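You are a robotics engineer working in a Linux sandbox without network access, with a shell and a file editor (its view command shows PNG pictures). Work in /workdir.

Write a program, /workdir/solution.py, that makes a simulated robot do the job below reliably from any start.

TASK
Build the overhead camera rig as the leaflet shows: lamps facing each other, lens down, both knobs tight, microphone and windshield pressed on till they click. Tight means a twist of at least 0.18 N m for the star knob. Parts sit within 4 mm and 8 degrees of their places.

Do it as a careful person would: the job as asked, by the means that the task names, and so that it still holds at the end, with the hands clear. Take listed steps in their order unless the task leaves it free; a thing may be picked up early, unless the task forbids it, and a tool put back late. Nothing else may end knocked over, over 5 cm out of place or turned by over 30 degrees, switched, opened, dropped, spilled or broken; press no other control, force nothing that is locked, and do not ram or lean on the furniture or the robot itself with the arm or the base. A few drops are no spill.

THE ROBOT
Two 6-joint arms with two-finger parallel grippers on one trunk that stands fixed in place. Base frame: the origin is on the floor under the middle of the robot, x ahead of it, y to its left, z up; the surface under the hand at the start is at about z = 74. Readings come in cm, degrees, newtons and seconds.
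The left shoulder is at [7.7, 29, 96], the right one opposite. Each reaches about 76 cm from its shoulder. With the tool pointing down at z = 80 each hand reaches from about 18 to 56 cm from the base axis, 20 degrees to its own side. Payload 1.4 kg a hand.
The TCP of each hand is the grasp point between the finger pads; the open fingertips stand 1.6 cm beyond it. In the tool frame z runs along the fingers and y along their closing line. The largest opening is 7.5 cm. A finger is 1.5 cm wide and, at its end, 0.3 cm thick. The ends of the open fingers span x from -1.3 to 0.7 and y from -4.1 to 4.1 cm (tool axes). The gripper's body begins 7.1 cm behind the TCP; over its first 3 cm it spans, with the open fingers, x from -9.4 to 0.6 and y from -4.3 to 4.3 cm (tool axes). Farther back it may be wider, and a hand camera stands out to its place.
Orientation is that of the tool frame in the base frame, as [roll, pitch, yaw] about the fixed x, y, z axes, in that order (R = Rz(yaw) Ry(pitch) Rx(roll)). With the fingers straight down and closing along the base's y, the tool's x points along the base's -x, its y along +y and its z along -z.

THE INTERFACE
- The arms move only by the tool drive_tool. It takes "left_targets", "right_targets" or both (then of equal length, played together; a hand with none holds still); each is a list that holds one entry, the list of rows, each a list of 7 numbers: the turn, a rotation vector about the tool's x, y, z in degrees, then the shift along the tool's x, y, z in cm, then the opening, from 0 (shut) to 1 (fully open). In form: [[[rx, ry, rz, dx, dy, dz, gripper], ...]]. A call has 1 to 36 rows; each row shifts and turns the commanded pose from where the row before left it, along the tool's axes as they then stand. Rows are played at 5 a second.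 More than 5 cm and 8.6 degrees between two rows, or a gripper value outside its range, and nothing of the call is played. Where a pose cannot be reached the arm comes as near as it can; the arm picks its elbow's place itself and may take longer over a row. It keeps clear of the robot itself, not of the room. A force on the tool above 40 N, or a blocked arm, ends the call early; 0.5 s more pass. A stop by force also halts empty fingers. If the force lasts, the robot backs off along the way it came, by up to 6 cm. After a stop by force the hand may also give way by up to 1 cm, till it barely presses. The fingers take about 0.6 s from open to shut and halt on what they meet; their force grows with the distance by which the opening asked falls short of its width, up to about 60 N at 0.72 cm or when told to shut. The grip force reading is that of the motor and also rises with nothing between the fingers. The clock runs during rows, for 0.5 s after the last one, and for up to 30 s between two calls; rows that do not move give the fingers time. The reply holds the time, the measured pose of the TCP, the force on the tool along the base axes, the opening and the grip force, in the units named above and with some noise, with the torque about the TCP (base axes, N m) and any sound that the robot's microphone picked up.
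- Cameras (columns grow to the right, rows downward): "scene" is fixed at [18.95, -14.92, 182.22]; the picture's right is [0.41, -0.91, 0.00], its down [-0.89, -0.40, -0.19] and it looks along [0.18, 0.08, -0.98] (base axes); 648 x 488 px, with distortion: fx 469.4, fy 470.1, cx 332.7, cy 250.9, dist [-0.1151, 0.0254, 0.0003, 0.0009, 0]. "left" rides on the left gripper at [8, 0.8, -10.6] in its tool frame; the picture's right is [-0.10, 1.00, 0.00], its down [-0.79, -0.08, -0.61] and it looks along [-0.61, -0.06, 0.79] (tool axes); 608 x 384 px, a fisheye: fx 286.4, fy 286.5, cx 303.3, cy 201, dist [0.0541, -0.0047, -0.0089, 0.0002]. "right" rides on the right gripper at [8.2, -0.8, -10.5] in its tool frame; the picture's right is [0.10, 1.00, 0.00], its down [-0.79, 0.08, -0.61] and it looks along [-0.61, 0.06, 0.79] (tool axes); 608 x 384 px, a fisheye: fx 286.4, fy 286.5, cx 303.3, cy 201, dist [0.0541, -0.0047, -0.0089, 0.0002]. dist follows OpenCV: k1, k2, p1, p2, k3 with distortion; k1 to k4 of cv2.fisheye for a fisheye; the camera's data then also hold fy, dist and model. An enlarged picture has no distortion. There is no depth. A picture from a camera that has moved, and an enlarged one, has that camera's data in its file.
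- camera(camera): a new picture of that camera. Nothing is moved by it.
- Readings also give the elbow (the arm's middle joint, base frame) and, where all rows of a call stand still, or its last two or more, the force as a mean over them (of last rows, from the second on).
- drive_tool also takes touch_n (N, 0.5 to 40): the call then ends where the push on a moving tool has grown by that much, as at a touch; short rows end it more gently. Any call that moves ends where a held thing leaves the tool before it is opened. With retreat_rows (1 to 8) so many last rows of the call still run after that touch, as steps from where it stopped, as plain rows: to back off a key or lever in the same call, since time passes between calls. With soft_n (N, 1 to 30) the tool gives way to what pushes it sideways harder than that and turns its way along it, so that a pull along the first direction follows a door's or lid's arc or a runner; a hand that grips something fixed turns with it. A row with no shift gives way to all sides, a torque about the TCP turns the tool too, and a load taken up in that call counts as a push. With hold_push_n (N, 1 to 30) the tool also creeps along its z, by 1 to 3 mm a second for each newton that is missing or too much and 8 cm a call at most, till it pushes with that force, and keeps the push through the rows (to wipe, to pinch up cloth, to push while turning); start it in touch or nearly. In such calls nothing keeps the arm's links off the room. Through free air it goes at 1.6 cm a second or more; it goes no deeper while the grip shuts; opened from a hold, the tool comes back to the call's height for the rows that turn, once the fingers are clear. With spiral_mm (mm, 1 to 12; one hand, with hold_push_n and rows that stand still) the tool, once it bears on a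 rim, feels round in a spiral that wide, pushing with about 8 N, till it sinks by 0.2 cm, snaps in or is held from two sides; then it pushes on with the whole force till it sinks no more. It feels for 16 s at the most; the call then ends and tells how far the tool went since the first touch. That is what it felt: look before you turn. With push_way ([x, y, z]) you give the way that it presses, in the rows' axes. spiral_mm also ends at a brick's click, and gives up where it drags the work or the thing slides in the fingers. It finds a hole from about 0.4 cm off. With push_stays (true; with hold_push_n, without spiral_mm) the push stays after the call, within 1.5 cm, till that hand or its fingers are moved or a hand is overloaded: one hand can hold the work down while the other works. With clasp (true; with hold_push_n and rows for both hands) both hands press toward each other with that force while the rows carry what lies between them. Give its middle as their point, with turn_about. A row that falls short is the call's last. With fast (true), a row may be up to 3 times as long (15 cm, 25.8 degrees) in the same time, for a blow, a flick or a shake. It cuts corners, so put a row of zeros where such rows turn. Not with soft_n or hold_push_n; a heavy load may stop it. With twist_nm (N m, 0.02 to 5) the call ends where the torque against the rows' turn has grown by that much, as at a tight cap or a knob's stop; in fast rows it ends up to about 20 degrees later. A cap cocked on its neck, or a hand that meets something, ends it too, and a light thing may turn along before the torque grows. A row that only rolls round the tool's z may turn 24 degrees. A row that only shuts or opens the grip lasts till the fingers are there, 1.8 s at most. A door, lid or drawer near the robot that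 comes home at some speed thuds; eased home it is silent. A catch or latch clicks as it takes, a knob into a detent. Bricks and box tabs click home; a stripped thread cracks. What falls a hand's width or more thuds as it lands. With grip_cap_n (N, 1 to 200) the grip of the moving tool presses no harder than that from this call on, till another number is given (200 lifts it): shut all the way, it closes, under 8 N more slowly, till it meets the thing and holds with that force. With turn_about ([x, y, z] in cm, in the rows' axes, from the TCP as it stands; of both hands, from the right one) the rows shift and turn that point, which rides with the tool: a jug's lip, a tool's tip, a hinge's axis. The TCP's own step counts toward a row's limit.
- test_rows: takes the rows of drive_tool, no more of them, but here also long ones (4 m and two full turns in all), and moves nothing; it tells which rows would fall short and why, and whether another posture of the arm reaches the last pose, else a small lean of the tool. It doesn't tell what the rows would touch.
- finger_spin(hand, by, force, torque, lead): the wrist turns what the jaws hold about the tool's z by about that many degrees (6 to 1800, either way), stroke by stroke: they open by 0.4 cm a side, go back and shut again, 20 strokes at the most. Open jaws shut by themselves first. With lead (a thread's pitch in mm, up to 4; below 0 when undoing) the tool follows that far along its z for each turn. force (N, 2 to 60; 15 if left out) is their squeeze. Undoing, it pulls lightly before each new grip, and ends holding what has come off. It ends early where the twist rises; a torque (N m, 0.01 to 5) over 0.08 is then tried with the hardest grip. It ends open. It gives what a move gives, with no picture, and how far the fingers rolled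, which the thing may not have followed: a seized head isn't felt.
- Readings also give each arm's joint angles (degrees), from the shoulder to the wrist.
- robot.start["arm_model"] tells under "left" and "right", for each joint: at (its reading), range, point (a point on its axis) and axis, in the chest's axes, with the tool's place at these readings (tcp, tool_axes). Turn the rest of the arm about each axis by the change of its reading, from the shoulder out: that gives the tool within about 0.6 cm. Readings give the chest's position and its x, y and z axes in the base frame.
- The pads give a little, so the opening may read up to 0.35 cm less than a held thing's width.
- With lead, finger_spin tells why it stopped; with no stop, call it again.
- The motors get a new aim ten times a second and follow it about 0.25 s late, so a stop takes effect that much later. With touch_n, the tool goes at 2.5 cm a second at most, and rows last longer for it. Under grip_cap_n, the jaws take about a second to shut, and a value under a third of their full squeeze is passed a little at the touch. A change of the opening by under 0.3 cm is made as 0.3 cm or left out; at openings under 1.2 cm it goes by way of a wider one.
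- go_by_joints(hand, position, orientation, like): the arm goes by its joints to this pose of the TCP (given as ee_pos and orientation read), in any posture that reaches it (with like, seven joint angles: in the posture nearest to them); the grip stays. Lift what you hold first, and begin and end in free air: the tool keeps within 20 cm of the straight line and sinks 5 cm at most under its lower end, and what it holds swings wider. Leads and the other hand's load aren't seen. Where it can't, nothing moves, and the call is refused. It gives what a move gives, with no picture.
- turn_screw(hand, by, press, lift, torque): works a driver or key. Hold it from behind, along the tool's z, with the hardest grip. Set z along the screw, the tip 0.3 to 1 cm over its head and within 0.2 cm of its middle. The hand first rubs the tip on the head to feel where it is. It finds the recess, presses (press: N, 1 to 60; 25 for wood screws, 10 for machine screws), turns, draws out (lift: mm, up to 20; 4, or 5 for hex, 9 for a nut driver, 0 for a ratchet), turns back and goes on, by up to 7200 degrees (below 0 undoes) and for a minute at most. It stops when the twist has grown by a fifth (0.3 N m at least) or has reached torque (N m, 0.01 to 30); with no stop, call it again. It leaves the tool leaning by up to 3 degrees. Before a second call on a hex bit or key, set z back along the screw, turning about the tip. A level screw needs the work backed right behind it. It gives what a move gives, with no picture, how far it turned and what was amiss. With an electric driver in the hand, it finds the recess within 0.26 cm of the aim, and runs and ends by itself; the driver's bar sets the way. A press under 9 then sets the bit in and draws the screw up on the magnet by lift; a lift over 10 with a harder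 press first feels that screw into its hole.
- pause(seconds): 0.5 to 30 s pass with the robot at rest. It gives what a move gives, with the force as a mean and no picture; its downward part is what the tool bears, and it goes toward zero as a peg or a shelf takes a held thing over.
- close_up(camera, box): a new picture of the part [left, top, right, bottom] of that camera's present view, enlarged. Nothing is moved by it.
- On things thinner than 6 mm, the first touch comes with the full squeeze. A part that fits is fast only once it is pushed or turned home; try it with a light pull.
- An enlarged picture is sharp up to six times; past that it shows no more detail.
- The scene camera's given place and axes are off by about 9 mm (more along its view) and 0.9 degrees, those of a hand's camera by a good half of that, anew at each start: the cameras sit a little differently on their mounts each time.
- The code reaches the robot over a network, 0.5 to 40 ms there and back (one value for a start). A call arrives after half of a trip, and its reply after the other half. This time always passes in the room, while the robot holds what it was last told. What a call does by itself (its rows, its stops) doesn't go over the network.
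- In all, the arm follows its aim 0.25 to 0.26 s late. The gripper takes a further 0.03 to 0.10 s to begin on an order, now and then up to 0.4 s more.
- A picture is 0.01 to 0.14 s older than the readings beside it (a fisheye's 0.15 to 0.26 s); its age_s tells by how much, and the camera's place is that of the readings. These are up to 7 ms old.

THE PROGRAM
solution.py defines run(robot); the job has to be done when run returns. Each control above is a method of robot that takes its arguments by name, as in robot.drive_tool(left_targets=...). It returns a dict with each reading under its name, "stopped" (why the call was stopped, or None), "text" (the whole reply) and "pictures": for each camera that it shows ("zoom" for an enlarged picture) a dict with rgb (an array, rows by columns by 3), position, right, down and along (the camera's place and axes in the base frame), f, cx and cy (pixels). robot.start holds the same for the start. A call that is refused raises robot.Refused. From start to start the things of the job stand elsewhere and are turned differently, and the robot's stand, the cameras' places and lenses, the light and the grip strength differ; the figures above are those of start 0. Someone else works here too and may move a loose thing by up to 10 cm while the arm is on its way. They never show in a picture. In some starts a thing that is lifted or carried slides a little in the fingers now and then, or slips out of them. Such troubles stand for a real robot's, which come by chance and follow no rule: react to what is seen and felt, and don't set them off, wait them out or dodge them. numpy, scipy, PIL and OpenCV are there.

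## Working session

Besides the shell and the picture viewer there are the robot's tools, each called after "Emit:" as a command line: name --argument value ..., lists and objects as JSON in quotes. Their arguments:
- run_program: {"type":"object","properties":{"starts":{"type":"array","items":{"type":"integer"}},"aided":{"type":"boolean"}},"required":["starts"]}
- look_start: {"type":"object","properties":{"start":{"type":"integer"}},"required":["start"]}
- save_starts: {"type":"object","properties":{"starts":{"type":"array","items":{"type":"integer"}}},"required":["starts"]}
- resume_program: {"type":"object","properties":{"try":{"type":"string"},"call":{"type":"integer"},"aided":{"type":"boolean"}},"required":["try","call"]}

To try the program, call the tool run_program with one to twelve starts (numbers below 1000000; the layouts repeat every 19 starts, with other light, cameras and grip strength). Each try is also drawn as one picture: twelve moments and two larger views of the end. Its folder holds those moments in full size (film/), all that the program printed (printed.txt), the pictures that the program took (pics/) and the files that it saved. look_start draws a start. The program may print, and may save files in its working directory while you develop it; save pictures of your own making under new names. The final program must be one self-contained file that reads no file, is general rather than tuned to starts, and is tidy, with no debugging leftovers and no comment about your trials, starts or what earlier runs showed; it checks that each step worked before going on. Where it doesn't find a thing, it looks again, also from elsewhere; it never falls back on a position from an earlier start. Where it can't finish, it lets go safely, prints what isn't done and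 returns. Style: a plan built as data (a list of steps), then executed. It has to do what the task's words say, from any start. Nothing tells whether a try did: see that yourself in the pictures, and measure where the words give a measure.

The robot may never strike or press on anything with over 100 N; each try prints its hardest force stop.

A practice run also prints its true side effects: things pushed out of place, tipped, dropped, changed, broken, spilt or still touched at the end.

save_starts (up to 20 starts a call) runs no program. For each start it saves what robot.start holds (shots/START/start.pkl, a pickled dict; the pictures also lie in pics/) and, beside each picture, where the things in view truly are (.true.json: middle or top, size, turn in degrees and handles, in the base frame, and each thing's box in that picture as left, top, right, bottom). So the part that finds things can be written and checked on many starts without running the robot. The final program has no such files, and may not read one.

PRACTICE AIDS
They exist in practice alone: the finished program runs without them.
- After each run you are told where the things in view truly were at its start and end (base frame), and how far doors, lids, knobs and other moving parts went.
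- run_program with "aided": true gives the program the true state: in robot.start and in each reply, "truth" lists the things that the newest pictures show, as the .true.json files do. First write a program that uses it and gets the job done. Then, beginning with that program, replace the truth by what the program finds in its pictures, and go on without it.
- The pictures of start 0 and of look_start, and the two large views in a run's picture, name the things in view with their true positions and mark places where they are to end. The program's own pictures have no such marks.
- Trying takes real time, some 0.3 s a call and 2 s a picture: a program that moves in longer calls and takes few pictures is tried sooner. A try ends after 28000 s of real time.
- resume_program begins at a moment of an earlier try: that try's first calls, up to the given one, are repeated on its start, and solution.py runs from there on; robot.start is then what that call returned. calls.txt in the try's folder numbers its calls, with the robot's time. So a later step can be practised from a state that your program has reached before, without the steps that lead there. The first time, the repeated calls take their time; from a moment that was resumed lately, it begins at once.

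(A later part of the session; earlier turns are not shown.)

Emit:
run_program --starts '[301,304,305,302,303,314,318,319,320,321]'

```text
start 301: the program ran to its end; ended at 911 s after 736 calls; force stops 0; side effects: none; picture: runs/044_start301/film.png
truly, at the start (base frame, cm): square post middle [59.2, 27.8, 83.0], turned -98.0 degrees; video lamp middle [50.0, 15.4, 78.0], turned -85.0 degrees; orange filter middle [54.9, -36.5, 77.5], turned -113.0 degrees; square post middle [58.4, 21.3, 83.0], turned -98.0 degrees; video lamp middle [51.7, -49.3, 78.0], turned -143.0 degrees; blue filter middle [57.5, -30.4, 77.5], turned -113.0 degrees; cross bar middle [30.7, -6.6, 74.5], turned 90.0 degrees; camera cradle middle [37.8, -30.4, 75.2], turned -28.0 degrees; little camera middle [51.0, 35.5, 75.9], turned 148.0 degrees; star knob middle [60.2, -8.2, 75.0], turned -133.0 degrees; star knob middle [41.9, 18.2, 75.0], turned 11.0 degrees; microphone middle [38.2, -42.4, 75.1], turned -152.0 degrees; windshield middle [39.3, -51.2, 75.5], turned -148.0 degrees; cork candle holder middle [35.0, 66.5, 75.4], turned -90.0 degrees; white candle middle [53.0, 50.8, 78.7], turned -90.0 degrees; red candle middle [53.0, 54.4, 78.7], turned -90.0 degrees
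truly, at the end (base frame, cm): square post middle [59.0, 27.8, 83.0], turned -100.0 degrees; video lamp middle [40.9, 6.0, 79.6], turned 0.0 degrees; orange filter middle [40.9, 5.2, 82.6], turned -179.0 degrees; square post middle [39.2, 39.0, 75.0], turned 166.0 degrees; video lamp middle [40.9, -18.0, 79.6], turned -179.0 degrees; blue filter middle [40.9, -17.2, 82.6], turned -179.0 degrees; cross bar middle [30.7, -6.6, 74.5], turned 90.0 degrees; camera cradle middle [35.7, -30.5, 75.2], turned -16.0 degrees; little camera middle [51.0, 35.5, 75.9], turned 148.0 degrees; star knob middle [60.2, -8.2, 75.0], turned -133.0 degrees; star knob middle [41.5, 19.4, 75.0], turned 13.0 degrees; microphone middle [53.1, -13.0, 78.6], turned 66.0 degrees; windshield middle [53.1, -13.0, 81.3], turned -102.0 degrees; white candle middle [53.0, 50.8, 78.7], turned -90.0 degrees; filter block middle [56.3, -33.5, 75.1], turned -113.0 degrees; red candle middle [53.0, 54.4, 78.7], turned -90.0 degrees
microphone: the arm was stopped: DROPPED
right lamp: the arm was stopped: DROPPED
left lamp: the arm was stopped: DROPPED
right post: the arm was stopped: DROPPED
right post: the hand has met something
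right post: the post cannot be put there as it is held
right post: the post cannot be put there as it is held
right post: the post cannot be put there as it is held
right post: the post cannot be put there as it is held
right post: the post cannot be put there as it is held
right post: the post cannot be put there as it is held
Not done: right post, left post, cross bar, right knob, left knob, cradle, camera

start 304: the program ran to its end; ended at 1086 s after 606 calls; force stops 0; side effects: none; picture: runs/044_start304/film.png
truly, at the start (base frame, cm): square post middle [57.0, 11.4, 83.0], turned -84.0 degrees; video lamp middle [32.7, 11.2, 78.0], turned 32.0 degrees; orange filter middle [48.1, -40.7, 77.5], turned -82.0 degrees; square post middle [57.7, 4.8, 83.0], turned -84.0 degrees; video lamp middle [56.9, -16.0, 78.0], turned 56.0 degrees; blue filter middle [47.2, -34.2, 77.5], turned -82.0 degrees; cross bar middle [23.4, -6.0, 74.5], turned -83.0 degrees; camera cradle middle [25.1, -43.1, 75.2], turned 150.0 degrees; little camera middle [23.2, 28.0, 75.9], turned -18.0 degrees; star knob middle [41.3, 12.7, 75.0], turned 179.0 degrees; star knob middle [56.0, -3.4, 75.0], turned 31.0 degrees; microphone middle [55.0, -40.6, 75.1], turned -25.0 degrees; windshield middle [25.3, -28.1, 75.5], turned -116.0 degrees; rig base middle [41.5, -11.0, 76.7], turned -90.0 degrees; filter block middle [47.8, -37.4, 75.1], turned -82.0 degrees; post block middle [57.4, 8.1, 75.4], turned -84.0 degrees
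truly, at the end (base frame, cm): square post middle [57.0, 11.4, 83.0], turned -84.0 degrees; video lamp middle [32.7, 11.2, 78.0], turned 32.0 degrees; orange filter middle [48.1, -40.7, 77.5], turned -82.0 degrees; square post middle [57.7, 4.8, 83.0], turned -84.0 degrees; video lamp middle [38.9, -22.9, 77.9], turned 164.0 degrees; blue filter middle [47.2, -34.2, 77.5], turned -82.0 degrees; cross bar middle [23.4, -6.0, 74.5], turned -83.0 degrees; camera cradle middle [25.1, -43.1, 75.2], turned 150.0 degrees; little camera middle [23.2, 28.0, 75.9], turned -18.0 degrees; star knob middle [41.3, 12.7, 75.0], turned 179.0 degrees; star knob middle [56.0, -3.4, 75.0], turned 31.0 degrees; microphone middle [48.1, -18.0, 78.6], turned -93.0 degrees; windshield middle [48.1, -18.0, 81.3], turned 148.0 degrees; white candle middle [48.0, 45.8, 78.7], turned -90.0 degrees; filter block middle [47.8, -37.4, 75.1], turned -82.0 degrees; red candle middle [48.0, 49.4, 78.7], turned -90.0 degrees
windshield: the arm was stopped: DROPPED
windshield: the windshield cannot be put there as it is held
windshield: the windshield does not go home
right lamp: the arm was stopped: DROPPED
right lamp: the right lamp is out of reach
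right lamp: the right lamp is out of reach
right lamp: the lamp has shifted
right lamp: the lamp is no longer where it was
right lamp: the lamp is no longer where it was
right lamp: the lamp is no longer where it was
right lamp: the lamp is no longer where it was
Not done: right lamp, left lamp, blue filter, orange filter, right post, left post, cross bar, right knob, left knob, cradle, camera

start 305: the program ran to its end; ended at 1852 s after 1357 calls; force stops 0; side effects: none; picture: runs/044_start305/film.png
truly, at the start (base frame, cm): square post middle [46.8, 28.6, 83.0], turned -80.0 degrees; video lamp middle [29.9, 10.1, 78.0], turned 59.0 degrees; orange filter middle [52.2, -36.5, 77.5], turned -99.0 degrees; square post middle [48.0, 22.1, 83.0], turned -80.0 degrees; video lamp middle [35.8, -33.8, 78.0], turned 171.0 degrees; blue filter middle [53.3, -29.9, 77.5], turned -99.0 degrees; cross bar middle [28.8, -11.7, 74.5], turned 107.0 degrees; camera cradle middle [62.0, -26.1, 75.2], turned -170.0 degrees; little camera middle [60.5, 16.8, 75.9], turned 9.0 degrees; star knob middle [32.8, 25.3, 75.0], turned 110.0 degrees; star knob middle [35.7, 31.7, 75.0], turned -144.0 degrees; microphone middle [28.7, -34.7, 75.1], turned 74.0 degrees; windshield middle [42.6, -36.6, 75.5], turned -9.0 degrees; post block middle [47.4, 25.3, 75.4], turned -80.0 degrees; rig base middle [46.5, -6.0, 76.7], turned -90.0 degrees; filter block middle [52.9, -33.2, 75.1], turned -99.0 degrees
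truly, at the end (base frame, cm): square post middle [48.3, 7.0, 84.0], turned 0.0 degrees; video lamp middle [40.9, 6.0, 79.6], turned -1.0 degrees; orange filter middle [40.9, 5.2, 82.6], turned 0.0 degrees; square post middle [48.3, -19.0, 84.0], turned -2.0 degrees; video lamp middle [40.9, -18.0, 79.6], turned 180.0 degrees; blue filter middle [40.9, -17.1, 82.6], turned -2.0 degrees; cross bar middle [48.3, -6.0, 91.1], turned 90.0 degrees; camera cradle middle [62.0, -26.1, 75.2], turned -170.0 degrees; little camera middle [60.7, 16.9, 75.9], turned 14.0 degrees; star knob middle [48.3, -19.0, 92.6], turned -85.0 degrees; star knob middle [37.1, 47.3, 75.3], turned -96.0 degrees; microphone middle [53.1, -13.0, 78.6], turned -120.0 degrees; windshield middle [53.1, -13.0, 81.3], turned -136.0 degrees; post block middle [47.1, 24.9, 75.4], turned -81.0 degrees; filter block middle [53.0, -33.2, 75.1], turned -100.0 degrees; white candle middle [53.0, 50.8, 78.7], turned -90.0 degrees
left lamp: the arm was stopped: DROPPED
orange filter: the orange filter is no longer where it was
left post: the arm was stopped: DROPPED
cross bar: the arm was stopped: DROPPED
right knob: the arm was stopped: DROPPED
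left knob: the arm was stopped: DROPPED
left knob: the star knob is no longer where it was
left knob: the star knob is no longer where it was
left knob: the star knob is no longer where it was
left knob: the left knob is out of reach
left knob: the star knob is no longer where it was
left knob: the left knob is out of reach
left knob: the star knob is no longer where it was
Not done: left knob, cradle, camera

start 302: the program ran to its end; ended at 2258 s after 1564 calls; force stops 0; side effects: none; picture: runs/044_start302/film.png
truly, at the start (base frame, cm): square post middle [55.5, 22.9, 83.0], turned -117.0 degrees; video lamp middle [38.1, 19.9, 78.0], turned -24.0 degrees; orange filter middle [55.5, -33.3, 77.5], turned -86.0 degrees; square post middle [52.5, 17.0, 83.0], turned -117.0 degrees; video lamp middle [77.3, -28.5, 78.0], turned -99.0 degrees; blue filter middle [55.0, -26.7, 77.5], turned -86.0 degrees; cross bar middle [35.5, -15.9, 74.5], turned 79.0 degrees; camera cradle middle [37.0, -39.3, 75.2], turned 32.0 degrees; little camera middle [60.2, 33.2, 75.9], turned -16.0 degrees; star knob middle [38.2, 11.8, 75.0], turned 101.0 degrees; star knob middle [66.0, -5.7, 75.0], turned -80.0 degrees; microphone middle [46.0, -31.8, 75.1], turned -40.0 degrees; post block middle [54.0, 19.9, 75.4], turned -117.0 degrees; filter block middle [55.4, -30.0, 75.1], turned -86.0 degrees; rig base middle [51.5, -6.0, 76.7], turned -90.0 degrees
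truly, at the end (base frame, cm): square post middle [53.3, 7.0, 84.0], turned -90.0 degrees; video lamp middle [45.9, 6.0, 79.6], turned 0.0 degrees; orange filter middle [45.9, 5.2, 82.6], turned 1.0 degrees; square post middle [53.3, -19.0, 84.0], turned 179.0 degrees; video lamp middle [45.9, -18.0, 79.6], turned -179.0 degrees; blue filter middle [45.9, -17.2, 82.6], turned -179.0 degrees; cross bar middle [53.4, -5.9, 91.1], turned -90.0 degrees; camera cradle middle [33.4, -44.2, 75.2], turned 30.0 degrees; little camera middle [60.2, 33.2, 75.9], turned -16.0 degrees; star knob middle [48.6, 4.9, 77.0], turned 90.0 degrees; star knob middle [53.3, -19.0, 92.6], turned 38.0 degrees; microphone middle [58.1, -13.0, 78.6], turned 119.0 degrees; windshield middle [58.1, -13.0, 81.3], turned -145.0 degrees; filter block middle [55.2, -30.0, 75.1], turned -86.0 degrees; post block middle [53.6, 19.7, 75.4], turned -116.0 degrees; white candle middle [58.0, 50.8, 78.7], turned -90.0 degrees
right lamp: the arm was stopped: DROPPED
right lamp: the lamp has shifted
left post: the arm was stopped: DROPPED
left post: the post has shifted
left post: the post has shifted
right knob: the arm was stopped: DROPPED
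left knob: the arm was stopped: DROPPED
left knob: the left knob is out of reach
left knob: the left knob is out of reach
left knob: the left knob is out of reach
left knob: the left knob is out of reach
left knob: the star knob is no longer where it was
left knob: the star knob is no longer where it was
left knob: the left knob is out of reach
Not done: left knob, cradle, camera

start 303: the program ran to its end; ended at 1083 s after 914 calls; force stops 0; side effects: rig bar is still touched; picture: runs/044_start303/film.png
truly, at the start (base frame, cm): square post middle [54.6, 17.7, 83.0], turned -70.0 degrees; video lamp middle [36.4, 17.4, 78.0], turned -2.0 degrees; orange filter middle [54.4, -38.8, 77.5], turned -101.0 degrees; square post middle [56.8, 11.5, 83.0], turned -70.0 degrees; video lamp middle [71.3, -18.3, 78.0], turned -33.0 degrees; blue filter middle [55.7, -32.3, 77.5], turned -101.0 degrees; cross bar middle [42.3, -4.6, 74.5], turned -93.0 degrees; camera cradle middle [51.7, -47.7, 75.2], turned -84.0 degrees; little camera middle [53.0, 34.2, 75.9], turned -77.0 degrees; star knob middle [47.7, 24.9, 75.0], turned 85.0 degrees; star knob middle [47.3, 19.4, 75.0], turned -96.0 degrees; microphone middle [43.2, -34.6, 75.1], turned -78.0 degrees; windshield middle [70.4, -28.8, 75.5], turned -34.0 degrees; post block middle [55.7, 14.6, 75.4], turned -70.0 degrees; filter block middle [55.2, -35.6, 75.1], turned -101.0 degrees; white candle middle [63.0, 45.8, 78.7], turned -90.0 degrees
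truly, at the end (base frame, cm): square post middle [58.3, 2.0, 84.0], turned -90.0 degrees; video lamp middle [50.9, 1.0, 79.6], turned 0.0 degrees; orange filter middle [50.9, 0.2, 82.6], turned -179.0 degrees; square post middle [58.3, -24.0, 84.0], turned -90.0 degrees; video lamp middle [50.9, -23.0, 79.6], turned -179.0 degrees; blue filter middle [50.9, -22.2, 82.6], turned -178.0 degrees; cross bar middle [32.7, -32.8, 103.6], turned -61.0 degrees; camera cradle middle [51.7, -47.7, 75.2], turned -84.0 degrees; little camera middle [53.0, 34.2, 75.9], turned -77.0 degrees; star knob middle [47.7, 24.9, 75.0], turned 85.0 degrees; star knob middle [47.3, 19.4, 75.0], turned -96.0 degrees; microphone middle [63.1, -18.0, 78.6], turned -97.0 degrees; windshield middle [63.1, -18.0, 81.3], turned -158.0 degrees; filter block middle [54.7, -35.5, 75.1], turned -101.0 degrees; post block middle [55.3, 14.3, 75.4], turned -70.0 degrees; white candle middle [63.0, 45.8, 78.7], turned -90.0 degrees
microphone: the arm was stopped: stopped in row 5 (right hand): the held thing left the tool; the commanded pose is now the measured one
cross bar: the cross bar is no longer where it was
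cross bar: the fingers missed the cross bar
cross bar: the cross bar is not found
cross bar: the cross bar is not found
cross bar: the cross bar is not found
cross bar: the cross bar is not found
cross bar: the cross bar is not found
cross bar: the cross bar is not found
Not done: cross bar, right knob, left knob, cradle, camera

start 314: the program ran to its end; ended at 1594 s after 1112 calls; force stops 0; side effects: none; picture: runs/044_start314/film.png
truly, at the start (base frame, cm): square post middle [52.2, 23.6, 83.0], turned -102.0 degrees; video lamp middle [34.8, 33.6, 78.0], turned -102.0 degrees; orange filter middle [53.3, -40.6, 77.5], turned -84.0 degrees; square post middle [50.9, 17.1, 83.0], turned -102.0 degrees; video lamp middle [41.1, -38.0, 78.0], turned -169.0 degrees; blue filter middle [52.6, -34.0, 77.5], turned -84.0 degrees; cross bar middle [29.1, -20.9, 74.5], turned -90.0 degrees; camera cradle middle [41.4, -47.9, 75.2], turned -163.0 degrees; little camera middle [29.9, 21.6, 75.9], turned 156.0 degrees; star knob middle [31.9, 2.4, 75.0], turned 177.0 degrees; star knob middle [38.4, 13.4, 75.0], turned -111.0 degrees; microphone middle [62.0, -42.4, 75.1], turned 160.0 degrees; windshield middle [34.3, -39.8, 75.5], turned 173.0 degrees; post block middle [51.6, 20.3, 75.4], turned -102.0 degrees; rig base middle [46.5, -11.0, 76.7], turned -90.0 degrees; filter block middle [53.1, -37.3, 75.1], turned -84.0 degrees
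truly, at the end (base frame, cm): square post middle [48.3, 2.0, 84.0], turned -91.0 degrees; video lamp middle [40.9, 1.0, 79.6], turned -1.0 degrees; orange filter middle [40.9, 0.2, 82.6], turned -1.0 degrees; square post middle [48.3, -24.0, 84.0], turned -91.0 degrees; video lamp middle [40.9, -23.0, 79.6], turned -179.0 degrees; blue filter middle [40.9, -22.2, 82.6], turned 1.0 degrees; cross bar middle [48.2, -11.0, 91.1], turned 90.0 degrees; camera cradle middle [48.2, -11.0, 91.8], turned 90.0 degrees; little camera middle [48.2, -11.0, 92.9], turned 91.0 degrees; star knob middle [48.3, -24.0, 92.6], turned 58.0 degrees; star knob middle [48.3, 2.0, 92.6], turned -142.0 degrees; microphone middle [53.1, -18.0, 78.6], turned -87.0 degrees; windshield middle [53.1, -18.0, 81.3], turned -108.0 degrees; white candle middle [53.0, 45.8, 78.7], turned -90.0 degrees; filter block middle [52.6, -37.4, 75.1], turned -83.0 degrees; red candle middle [53.0, 49.4, 78.7], turned -90.0 degrees
right lamp: the arm was stopped: DROPPED
left lamp: the arm was stopped: DROPPED
cross bar: the arm was stopped: DROPPED
The rig is built.

start 318: the program ran to its end; ended at 1789 s after 1282 calls; force stops 0; side effects: none; picture: runs/044_start318/film.png
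truly, at the start (base frame, cm): square post middle [59.6, 18.1, 83.0], turned -104.0 degrees; video lamp middle [35.4, 10.6, 78.0], turned -110.0 degrees; orange filter middle [59.4, -36.8, 77.5], turned -91.0 degrees; square post middle [58.1, 11.7, 83.0], turned -104.0 degrees; video lamp middle [32.2, -32.8, 78.0], turned 35.0 degrees; blue filter middle [59.6, -30.2, 77.5], turned -91.0 degrees; cross bar middle [25.2, -4.9, 74.5], turned -95.0 degrees; camera cradle middle [34.7, -53.2, 75.2], turned 127.0 degrees; little camera middle [42.9, 27.0, 75.9], turned 174.0 degrees; star knob middle [28.8, 18.1, 75.0], turned 5.0 degrees; star knob middle [63.6, 26.8, 75.0], turned 104.0 degrees; microphone middle [48.8, -33.1, 75.1], turned -155.0 degrees; windshield middle [32.8, -40.6, 75.5], turned -85.0 degrees; rig base middle [41.5, -11.0, 76.7], turned -90.0 degrees; post block middle [58.9, 14.9, 75.4], turned -104.0 degrees; filter block middle [59.6, -33.5, 75.1], turned -91.0 degrees
truly, at the end (base frame, cm): square post middle [43.3, 2.0, 84.0], turned -92.0 degrees; video lamp middle [35.9, 1.0, 79.6], turned 0.0 degrees; orange filter middle [35.9, 0.2, 82.6], turned 1.0 degrees; square post middle [43.3, -24.0, 84.0], turned 179.0 degrees; video lamp middle [35.9, -23.0, 79.6], turned -179.0 degrees; blue filter middle [35.9, -22.2, 82.6], turned 1.0 degrees; cross bar middle [43.2, -11.0, 91.1], turned 90.0 degrees; camera cradle middle [43.2, -11.0, 91.8], turned -90.0 degrees; little camera middle [43.2, -10.9, 92.9], turned 90.0 degrees; star knob middle [43.3, -24.0, 92.6], turned -97.0 degrees; star knob middle [43.3, 2.0, 92.6], turned -164.0 degrees; microphone middle [48.1, -18.0, 78.6], turned -108.0 degrees; windshield middle [48.1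, -18.0, 81.3], turned -117.0 degrees; white candle middle [48.0, 45.8, 78.7], turned -90.0 degrees; red candle middle [48.0, 49.4, 78.7], turned -90.0 degrees; red candle middle [48.0, 53.0, 78.7], turned -90.0 degrees
microphone: the arm was stopped: DROPPED
left lamp: the arm was stopped: DROPPED
right post: the arm was stopped: DROPPED
left knob: the star knob is no longer where it was
left knob: the arm was stopped: DROPPED
camera: the arm was stopped: DROPPED
The rig is built.

start 319: the program ran to its end; ended at 1966 s after 1439 calls; force stops 0; side effects: none; picture: runs/044_start319/film.png
truly, at the start (base frame, cm): square post middle [42.3, 26.4, 83.0], turned -89.0 degrees; video lamp middle [54.0, 7.8, 78.0], turned 85.0 degrees; orange filter middle [54.8, -19.3, 77.5], turned -105.0 degrees; square post middle [42.4, 19.8, 83.0], turned -89.0 degrees; video lamp middle [30.8, -29.8, 78.0], turned -98.0 degrees; blue filter middle [56.5, -12.9, 77.5], turned -105.0 degrees; cross bar middle [26.0, -3.1, 74.5], turned -87.0 degrees; camera cradle middle [33.0, -41.0, 75.2], turned -52.0 degrees; little camera middle [23.3, 18.4, 75.9], turned -147.0 degrees; star knob middle [26.5, 35.0, 75.0], turned -115.0 degrees; star knob middle [51.4, 24.8, 75.0], turned -148.0 degrees; microphone middle [21.7, -29.3, 75.1], turned -121.0 degrees; windshield middle [51.1, -30.2, 75.5], turned 166.0 degrees; post block middle [42.4, 23.1, 75.4], turned -89.0 degrees; rig base middle [41.5, -1.0, 76.7], turned -90.0 degrees; filter block middle [55.8, -16.2, 75.1], turned -105.0 degrees
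truly, at the end (base frame, cm): square post middle [43.3, 12.0, 84.0], turned -92.0 degrees; video lamp middle [35.9, 11.0, 79.6], turned 0.0 degrees; orange filter middle [35.9, 10.2, 82.6], turned -178.0 degrees; square post middle [43.3, -14.0, 84.0], turned -91.0 degrees; video lamp middle [35.9, -13.0, 79.6], turned -180.0 degrees; blue filter middle [35.9, -12.2, 82.6], turned -180.0 degrees; cross bar middle [43.2, -1.0, 91.1], turned -90.0 degrees; camera cradle middle [43.3, -1.0, 91.8], turned 89.0 degrees; little camera middle [43.3, -1.1, 92.9], turned -91.0 degrees; star knob middle [43.3, 12.0, 92.6], turned -154.0 degrees; star knob middle [43.3, -14.0, 92.6], turned -173.0 degrees; microphone middle [48.1, -8.0, 78.6], turned -118.0 degrees; windshield middle [48.1, -8.0, 81.3], turned 142.0 degrees; post block middle [42.0, 22.9, 75.4], turned -88.0 degrees; white candle middle [48.0, 55.8, 78.7], turned -90.0 degrees; red candle middle [48.0, 59.4, 78.7], turned -90.0 degrees
right lamp: the arm was stopped: DROPPED
left lamp: the arm was stopped: DROPPED
cross bar: the arm was stopped: DROPPED
camera: the arm was stopped: DROPPED
The rig is built.

start 320: the program ran to its end; ended at 1637 s after 1197 calls; force stops 0; side effects: none; picture: runs/044_start320/film.png
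truly, at the start (base frame, cm): square post middle [59.2, 27.8, 83.0], turned -98.0 degrees; video lamp middle [50.0, 15.4, 78.0], turned -85.0 degrees; orange filter middle [54.9, -36.5, 77.5], turned -113.0 degrees; square post middle [58.4, 21.3, 83.0], turned -98.0 degrees; video lamp middle [51.7, -49.3, 78.0], turned -143.0 degrees; blue filter middle [57.5, -30.4, 77.5], turned -113.0 degrees; cross bar middle [30.7, -6.6, 74.5], turned 90.0 degrees; camera cradle middle [37.8, -30.4, 75.2], turned -28.0 degrees; little camera middle [51.0, 35.5, 75.9], turned 148.0 degrees; star knob middle [60.2, -8.2, 75.0], turned -133.0 degrees; star knob middle [41.9, 18.2, 75.0], turned 11.0 degrees; microphone middle [38.2, -42.4, 75.1], turned -152.0 degrees; windshield middle [39.3, -51.2, 75.5], turned -148.0 degrees; rig base middle [46.5, -6.0, 76.7], turned -90.0 degrees; post block middle [58.8, 24.6, 75.4], turned -98.0 degrees; filter block middle [56.3, -33.5, 75.1], turned -113.0 degrees
truly, at the end (base frame, cm): square post middle [48.3, 7.0, 84.0], turned -90.0 degrees; video lamp middle [40.9, 6.0, 79.6], turned 2.0 degrees; orange filter middle [40.9, 5.2, 82.6], turned -177.0 degrees; square post middle [48.3, -19.0, 84.0], turned 0.0 degrees; video lamp middle [40.9, -18.0, 79.6], turned -179.0 degrees; blue filter middle [40.9, -17.2, 82.6], turned -179.0 degrees; cross bar middle [48.4, -5.9, 91.1], turned -90.0 degrees; camera cradle middle [37.8, -30.4, 75.2], turned -28.0 degrees; little camera middle [51.0, 35.5, 75.9], turned 148.0 degrees; star knob middle [59.6, -23.4, 75.3], turned -167.0 degrees; star knob middle [41.9, 18.2, 75.0], turned 11.0 degrees; microphone middle [53.1, -13.0, 78.6], turned -120.0 degrees; windshield middle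 [53.1, -13.0, 81.3], turned -139.0 degrees; white candle middle [53.0, 50.8, 78.7], turned -90.0 degrees; filter block middle [56.1, -33.4, 75.1], turned -112.0 degrees; red candle middle [53.0, 54.4, 78.7], turned -90.0 degrees
right lamp: the arm was stopped: DROPPED
right post: the arm was stopped: DROPPED
right knob: the arm was stopped: DROPPED
right knob: the star knob is no longer where it was
right knob: the right knob is out of reach
right knob: the star knob is no longer where it was
right knob: the star knob is no longer where it was
right knob: the star knob is no longer where it was
right knob: the right knob is out of reach
right knob: the star knob is no longer where it was
right knob: the star knob is no longer where it was
Not done: right knob, left knob, cradle, camera

start 321: the program ran to its end; ended at 1783 s after 1325 calls; force stops 0; side effects: none; picture: runs/044_start321/film.png
truly, at the start (base frame, cm): square post middle [55.5, 22.8, 83.0], turned -117.0 degrees; video lamp middle [38.1, 19.9, 78.0], turned -24.0 degrees; orange filter middle [55.5, -33.3, 77.5], turned -86.0 degrees; square post middle [52.5, 17.0, 83.0], turned -117.0 degrees; video lamp middle [77.3, -28.6, 78.0], turned -99.0 degrees; blue filter middle [55.0, -26.8, 77.5], turned -86.0 degrees; cross bar middle [35.5, -15.9, 74.5], turned 79.0 degrees; camera cradle middle [37.0, -39.3, 75.2], turned 32.0 degrees; little camera middle [60.2, 33.2, 75.9], turned -16.0 degrees; star knob middle [38.2, 11.8, 75.0], turned 101.0 degrees; star knob middle [66.0, -5.7, 75.0], turned -80.0 degrees; microphone middle [46.0, -31.8, 75.1], turned -40.0 degrees; windshield middle [66.2, -21.1, 75.5], turned -49.0 degrees; post block middle [54.0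, 19.9, 75.4], turned -117.0 degrees; rig base middle [51.5, -6.0, 76.7], turned -90.0 degrees; filter block middle [55.4, -30.0, 75.1], turned -86.0 degrees
truly, at the end (base frame, cm): square post middle [53.3, 7.0, 84.0], turned -91.0 degrees; video lamp middle [45.9, 6.0, 79.6], turned -1.0 degrees; orange filter middle [45.9, 5.2, 82.6], turned 0.0 degrees; square post middle [53.3, -19.0, 84.0], turned 179.0 degrees; video lamp middle [45.9, -18.0, 79.6], turned -180.0 degrees; blue filter middle [45.9, -17.2, 82.6], turned -179.0 degrees; cross bar middle [53.3, -6.1, 91.1], turned -90.0 degrees; camera cradle middle [53.2, -6.1, 91.8], turned 90.0 degrees; little camera middle [53.3, -6.1, 92.9], turned -91.0 degrees; star knob middle [53.3, 7.0, 92.6], turned 35.0 degrees; star knob middle [53.3, -19.0, 92.6], turned -96.0 degrees; microphone middle [58.1, -13.0, 78.6], turned -141.0 degrees; windshield middle [58.1, -13.0, 81.3], turned -142.0 degrees; filter block middle [54.9, -30.1, 75.1], turned -86.0 degrees; post block middle [53.6, 19.9, 75.4], turned -115.0 degrees; white candle middle [58.0, 50.8, 78.7], turned -90.0 degrees
microphone: the arm was stopped: DROPPED
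right lamp: the arm was stopped: DROPPED
cross bar: the cross bar is not seen in the hand
cradle: the arm was stopped: DROPPED
The rig is built.
```

```bash
cd /workdir && ls runs | tail -15 && cat dev/dropcfg.txt; wc -l dev/src/*.py solution.py; ls runs/044_start303; cat dev/br
```

```text
043_start313
043_start314
043_start315
043_start316
043_start317
044_start301
044_start302
044_start303
044_start304
044_start305
044_start314
044_start318
044_start319
044_start320
044_start321
{'microphone':.25,'windshield':.2,'lamp':.5,'blue filter':0,'orange filter':0,'post':.35,'cross bar':.2,'star knob':.35,'cradle':.25,'camera':.25}
   252 dev/src/a_geom.py
   221 dev/src/b_parts.py
   247 dev/src/c_arm.py
   259 dev/src/d_lens.py
   184 dev/src/e_find.py
   362 dev/src/f_plan.py
   151 dev/src/g_robot.py
   272 dev/src/h_eyes.py
   371 dev/src/i_hands.py
   235 dev/src/j_plan.py
    10 dev/src/y_exp.py
   130 dev/src/z_debug.py
  2694 solution.py
  5388 total
calls.txt
cp_150.pkl
cp_178.pkl
cp_214.pkl
cp_248.pkl
cp_284.pkl
cp_312.pkl
cp_335.pkl
cp_370.pkl
cp_387.pkl
cp_424.pkl
cp_441.pkl
cp_479.pkl
cp_498.pkl
cp_536.pkl
cp_555.pkl
cp_58.pkl
cp_586.pkl
cp_596.pkl
cp_661.pkl
cp_70.pkl
cp_708.pkl
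cp_746.pkl
cp_791.pkl
cp_827.pkl
cp_876.pkl
cp_914.pkl
film
film.png
log.txt
pics
printed.txt
s0061_microphone.jpg
s0065_microphone.jpg
s0114_microphone.jpg
s0118_microphone.jpg
s0126_microphone.jpg
s0134_microphone.jpg
s0136_microphone.jpg
s0140_microphone.jpg
s0150_microphone.jpg
s0155_microphone.jpg
s0161_microphone.jpg
s0170_microphone.jpg
s0182_windshield.jpg
s0186_windshield.jpg
s0193_windshield.jpg
s0201_windshield.jpg
s0205_windshield.jpg
s0214_windshield.jpg
s0219_windshield.jpg
s0236_windshield.jpg
s0252_lamp.jpg
s0256_lamp.jpg
s0262_lamp.jpg
s0270_lamp.jpg
s0274_lamp.jpg
s0284_lamp.jpg
s0289_lamp.jpg
s0298_lamp.jpg
s0306_lamp.jpg
s0312_lamp.jpg
s0316_lamp.jpg
s0323_lamp.jpg
s0335_lamp.jpg
s0341_lamp.jpg
s0348_lamp.jpg
s0357_lamp.jpg
s0364_lamp.jpg
s0370_lamp.jpg
s0374_blue_filter.jpg
s0378_blue_filter.jpg
s0387_blue_filter.jpg
s0392_blue_filter.jpg
s0408_blue_filter.jpg
s0418_blue_filter.jpg
s0424_blue_filter.jpg
s0428_orange_filter.jpg
s0432_orange_filter.jpg
s0441_orange_filter.jpg
s0446_orange_filter.jpg
s0463_orange_filter.jpg
s0473_orange_filter.jpg
s0479_orange_filter.jpg
s0483_post.jpg
s0488_post.jpg
s0498_post.jpg
s0503_post.jpg
s0520_post.jpg
s0530_post.jpg
s0536_post.jpg
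s0540_post.jpg
s0544_post.jpg
s0555_post.jpg
s0560_post.jpg
s0569_post.jpg
s0580_post.jpg
s0586_post.jpg
s0590_cross_bar.jpg
s0594_cross_bar.jpg
s0596_cross_bar.jpg
s0598_post.jpg
s0600_post.jpg
s0605_post.jpg
s0648_cross_bar.jpg
s0652_cross_bar.jpg
s0665_post.jpg
s0670_post.jpg
s0672_post.jpg
s0748_post.jpg
s0753_post.jpg
s0756_post.jpg
s0829_post.jpg
s0834_post.jpg
s0837_post.jpg
solution.py
survey_111.pkl
survey_58.pkl
survey_645.pkl
survey_708.pkl
survey_746.pkl
survey_791.pkl
survey_827.pkl
survey_876.pkl
survey_914.pkl
#!/bin/bash
# dev/br RUN FROM TO PATTERN : brief log
awk -v a=$2 -v b=$3 '{n=substr($1,2)+0} n>=a&&n<=b' /workdir/runs/$1/log.txt | grep -E "$4|MISHAP|DROP | leg |shut|blocked" | grep -v twin | sed -E 's/^\[([0-9]+) [0-9]+s\] */\1 /; s/ +/ /g; s/\[ /[/g; s/ \]/]/g; s/([ \[-])0\./\1./g; s/ (left|right) \[.*//' | cut -c1-${W:-120} | awk '!/score/ || ++k[$1]<3'
```

```bash
cd /workdir && grep -v "^  \|^\[" runs/044_start303/printed.txt | cut -c1-200 | tail -60
```

```text
microphone: the arm was stopped: stopped in row 5 (right hand): the held thing left the tool; the commanded pose is now the measured one
cross bar: the cross bar is no longer where it was
cross bar: the fingers missed the cross bar
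cross bar: the cross bar is not found
cross bar: the cross bar is not found
cross bar: the cross bar is not found
cross bar: the cross bar is not found
cross bar: the cross bar is not found
cross bar: the cross bar is not found
Not done: cross bar, right knob, left knob, cradle, camera
```

```bash
cd /workdir && awk '{n=substr($1,2)+0} n>=586&&n<=668' runs/044_start303/log.txt | cut -c1-190 | head -120
```

```text
[586 682s]       trials [0.96 0.84 0.94]
[586 682s]    measure post [0.88 0.9 ] 0.88 moved [-0.03 -0.03  0.   -0.2   0.49 -0.  ] left [-0.05  0.05  0.   -0.05  0.08  0.03] right [ 0.02  0.01  0.    0.   -0.08 -0.01]
[586 682s]    seated [-0.    0.01  0.01  0.09  0.33  0.02]
[586 682s] == cross bar
[586 682s]    checkpoint
[587 687s]    lookout right 586 1.07 1.0 25.63
[589 691s]    locate right 0.84 [ 0.03  0.05  0.01 -0.12 -0.09 -0.21]
[590 691s]    measure cross bar [0.76 0.9 ] 0.7 moved [ 0.06 -0.04  0.01 -0.04  0.    0.1 ] right [-0.04 -0.01  0.07  0.01 -0.02  0.15]
[590 691s]    leg right 15.65 width 7.05 lean 30.04 30.0 hold [-0.   -2.9   1.84] via None
[593 694s]    locate right 0.77 [-0.05  0.11  0.08 -0.18  0.04  0.17]
[594 694s]    measure cross bar [0.25 0.8 ] 0.21 moved [ 0.11 -0.38 -0.    0.03 -0.02  0.93] right [ 0.08 -0.    0.03  0.15 -0.06 -0.11]
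[596 694s]       trials [0.28 0.33 0.26 0.33 0.21 0.27 0.36 0.22 0.36 0.22 0.35 0.35 0.22 0.32]
[596 694s]    measure cross bar [0.38 0.8 ] 0.22 moved [-2.16 -0.83  0.   -0.01  0.01 -2.66] right [ 0.08 -0.01  0.03  0.16 -0.06 -0.12]
[596 694s] MISHAP the cross bar is no longer where it was
[596 694s]    checkpoint
[598 694s]       trials [0.81 0.42 0.79]
[598 694s]    measure post [0.57 0.75] 0.57 moved [-0.04 -0.05 -0.03 -0.43 -0.57 -0.57] right [ 0.08  0.07  0.02  0.14 -0.06  0.05]
[598 694s]    seated [-0.03 -0.04 -0.02 -0.53 -0.51 -0.28]
[600 694s]       trials [0.02 0.   0.  ]
[600 694s]    measure post [0.   0.91] 0.0 moved [ 0.   -0.01 -0.01 -0.09 -0.33 -0.02] right [ 0.05 -0.07  0.07  0.12 -0.11 -0.2 ]
[600 694s]    lookout left 596 0.72 0.75 21.7
[602 704s]    locate left 0.94 [ 0.05  0.08 -0.1   0.4  -0.09 -0.09]
[605 704s]       trials [0.91 0.78 0.89]
[605 704s]    measure post [0.85 0.92] 0.85 moved [ 0.    0.12  0.09 -0.46  0.24 -0.64] left [-0.07  0.01  0.19  0.13  0.05 -0.06] right [ 0.03 -0.1   0.07  0.15 -0.09 -0.14]
[605 704s]    seated [-0.    0.14  0.1  -0.37  0.58 -0.62]
[645 751s]    rig 0.82 0.68 [ 0.04 -0.1   0.   -0.    0.   -0.26]
[645 751s]       twin star knob [46.59 19.31] [-0.  0.  1.] [  0.86   0.39 146.4    0.07]
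[645 751s]       twin star knob [46.96 24.82] [-0.  0.  1.] [  0.85   0.36 130.6   -0.03]
[645 751s]    cross bar [ 43.  -14.4] score 0.86 support 0.91
[645 751s] cross bar [ 42.97 -14.43] 0.78
[645 751s]    lookout right 583 1.1 1.0 26.72
[647 758s]    locate right 0.77 [-0.09  0.01  0.03  0.08 -0.14  0.14]
[648 758s]    measure cross bar [0.81 0.89] 0.74 moved [ 0.13 -0.02  0.01 -0.03 -0.02 -0.01] right [ 0.07 -0.02  0.05 -0.02 -0.1   0.04]
[648 758s]    leg right 15.91 width 7.05 lean 30.15 30.0 hold [-0.   -2.9   1.84] via None
[651 762s]    locate right 0.88 [ 0.06  0.14 -0.05 -0.04  0.1  -0.15]
[652 762s]    measure cross bar [0.89 0.88] 0.66 moved [ 0.04  0.01  0.02 -0.07  0.05  0.11] right [ 0.02 -0.03  0.09 -0.02 -0.13  0.02]
[653 764s]       settle [ 2.84 -1.3  -0.16] 0.31 [-4.   0.6  6.9]
[654 765s]       settle [ 2.47 -0.63 -1.22] 1.04 [-1.   1.9  3.9]
[655 766s]       settle [ 2.36 -0.62 -0.49] 0.57 [-6.3 -0.6  9.3]
[656 767s]       settle [ 2.06 -0.23 -0.69] 0.57 [-7.1  0.8  9.5]
[657 769s]       straddle [ 0.18 -0.65 -0.19  1.44  0.39 -0.01] [np.float64(0.7153146703497214), np.float64(0.7679158531716667)]
[658 771s]       straddle [-1.13 -0.27 -0.41  0.48 -1.7   0.03] [np.float64(0.7153146703497214), np.float64(0.7679158531716667)]
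[659 773s]    shut 0.0 for 7.05
[661 780s] MISHAP the fingers missed the cross bar
[661 780s]    checkpoint
[662 782s]       relax [ 31.7   23.69 127.46   1.23 109.2   31.39] [ 0.6  -2.47  0.07 -0.35  1.83  0.21] [-0.28  1.68  0.34  0.03 -1.79 -0.22] [ 0.29 -1.56 -0.36  0.02  1.55  0.22] [-0.81 -0
[663 783s]       relax [ 31.42  25.37 127.8    1.25 107.41  31.17] [ 0.29 -1.56 -0.36  0.02  1.55  0.22] [-0.22  0.59 -0.04 -0.13 -1.08  0.1 ] [ 0.23 -0.54  0.09  0.07  0.86 -0.12] [-0.14  0
[665 783s]       trials [0.02 0.   0.  ]
[665 783s]    measure post [0.   0.82] 0.0 moved [0.03 0.04 0.02 0.53 0.51 0.28] right [ 0.09 -0.07 -0.12 -0.06  0.09 -0.04]
[665 783s]    lookout left 595 0.58 1.0 35.52
[667 787s]    locate left 0.96 [ 0.16 -0.1   0.03  0.17 -0.09 -0.68]
```

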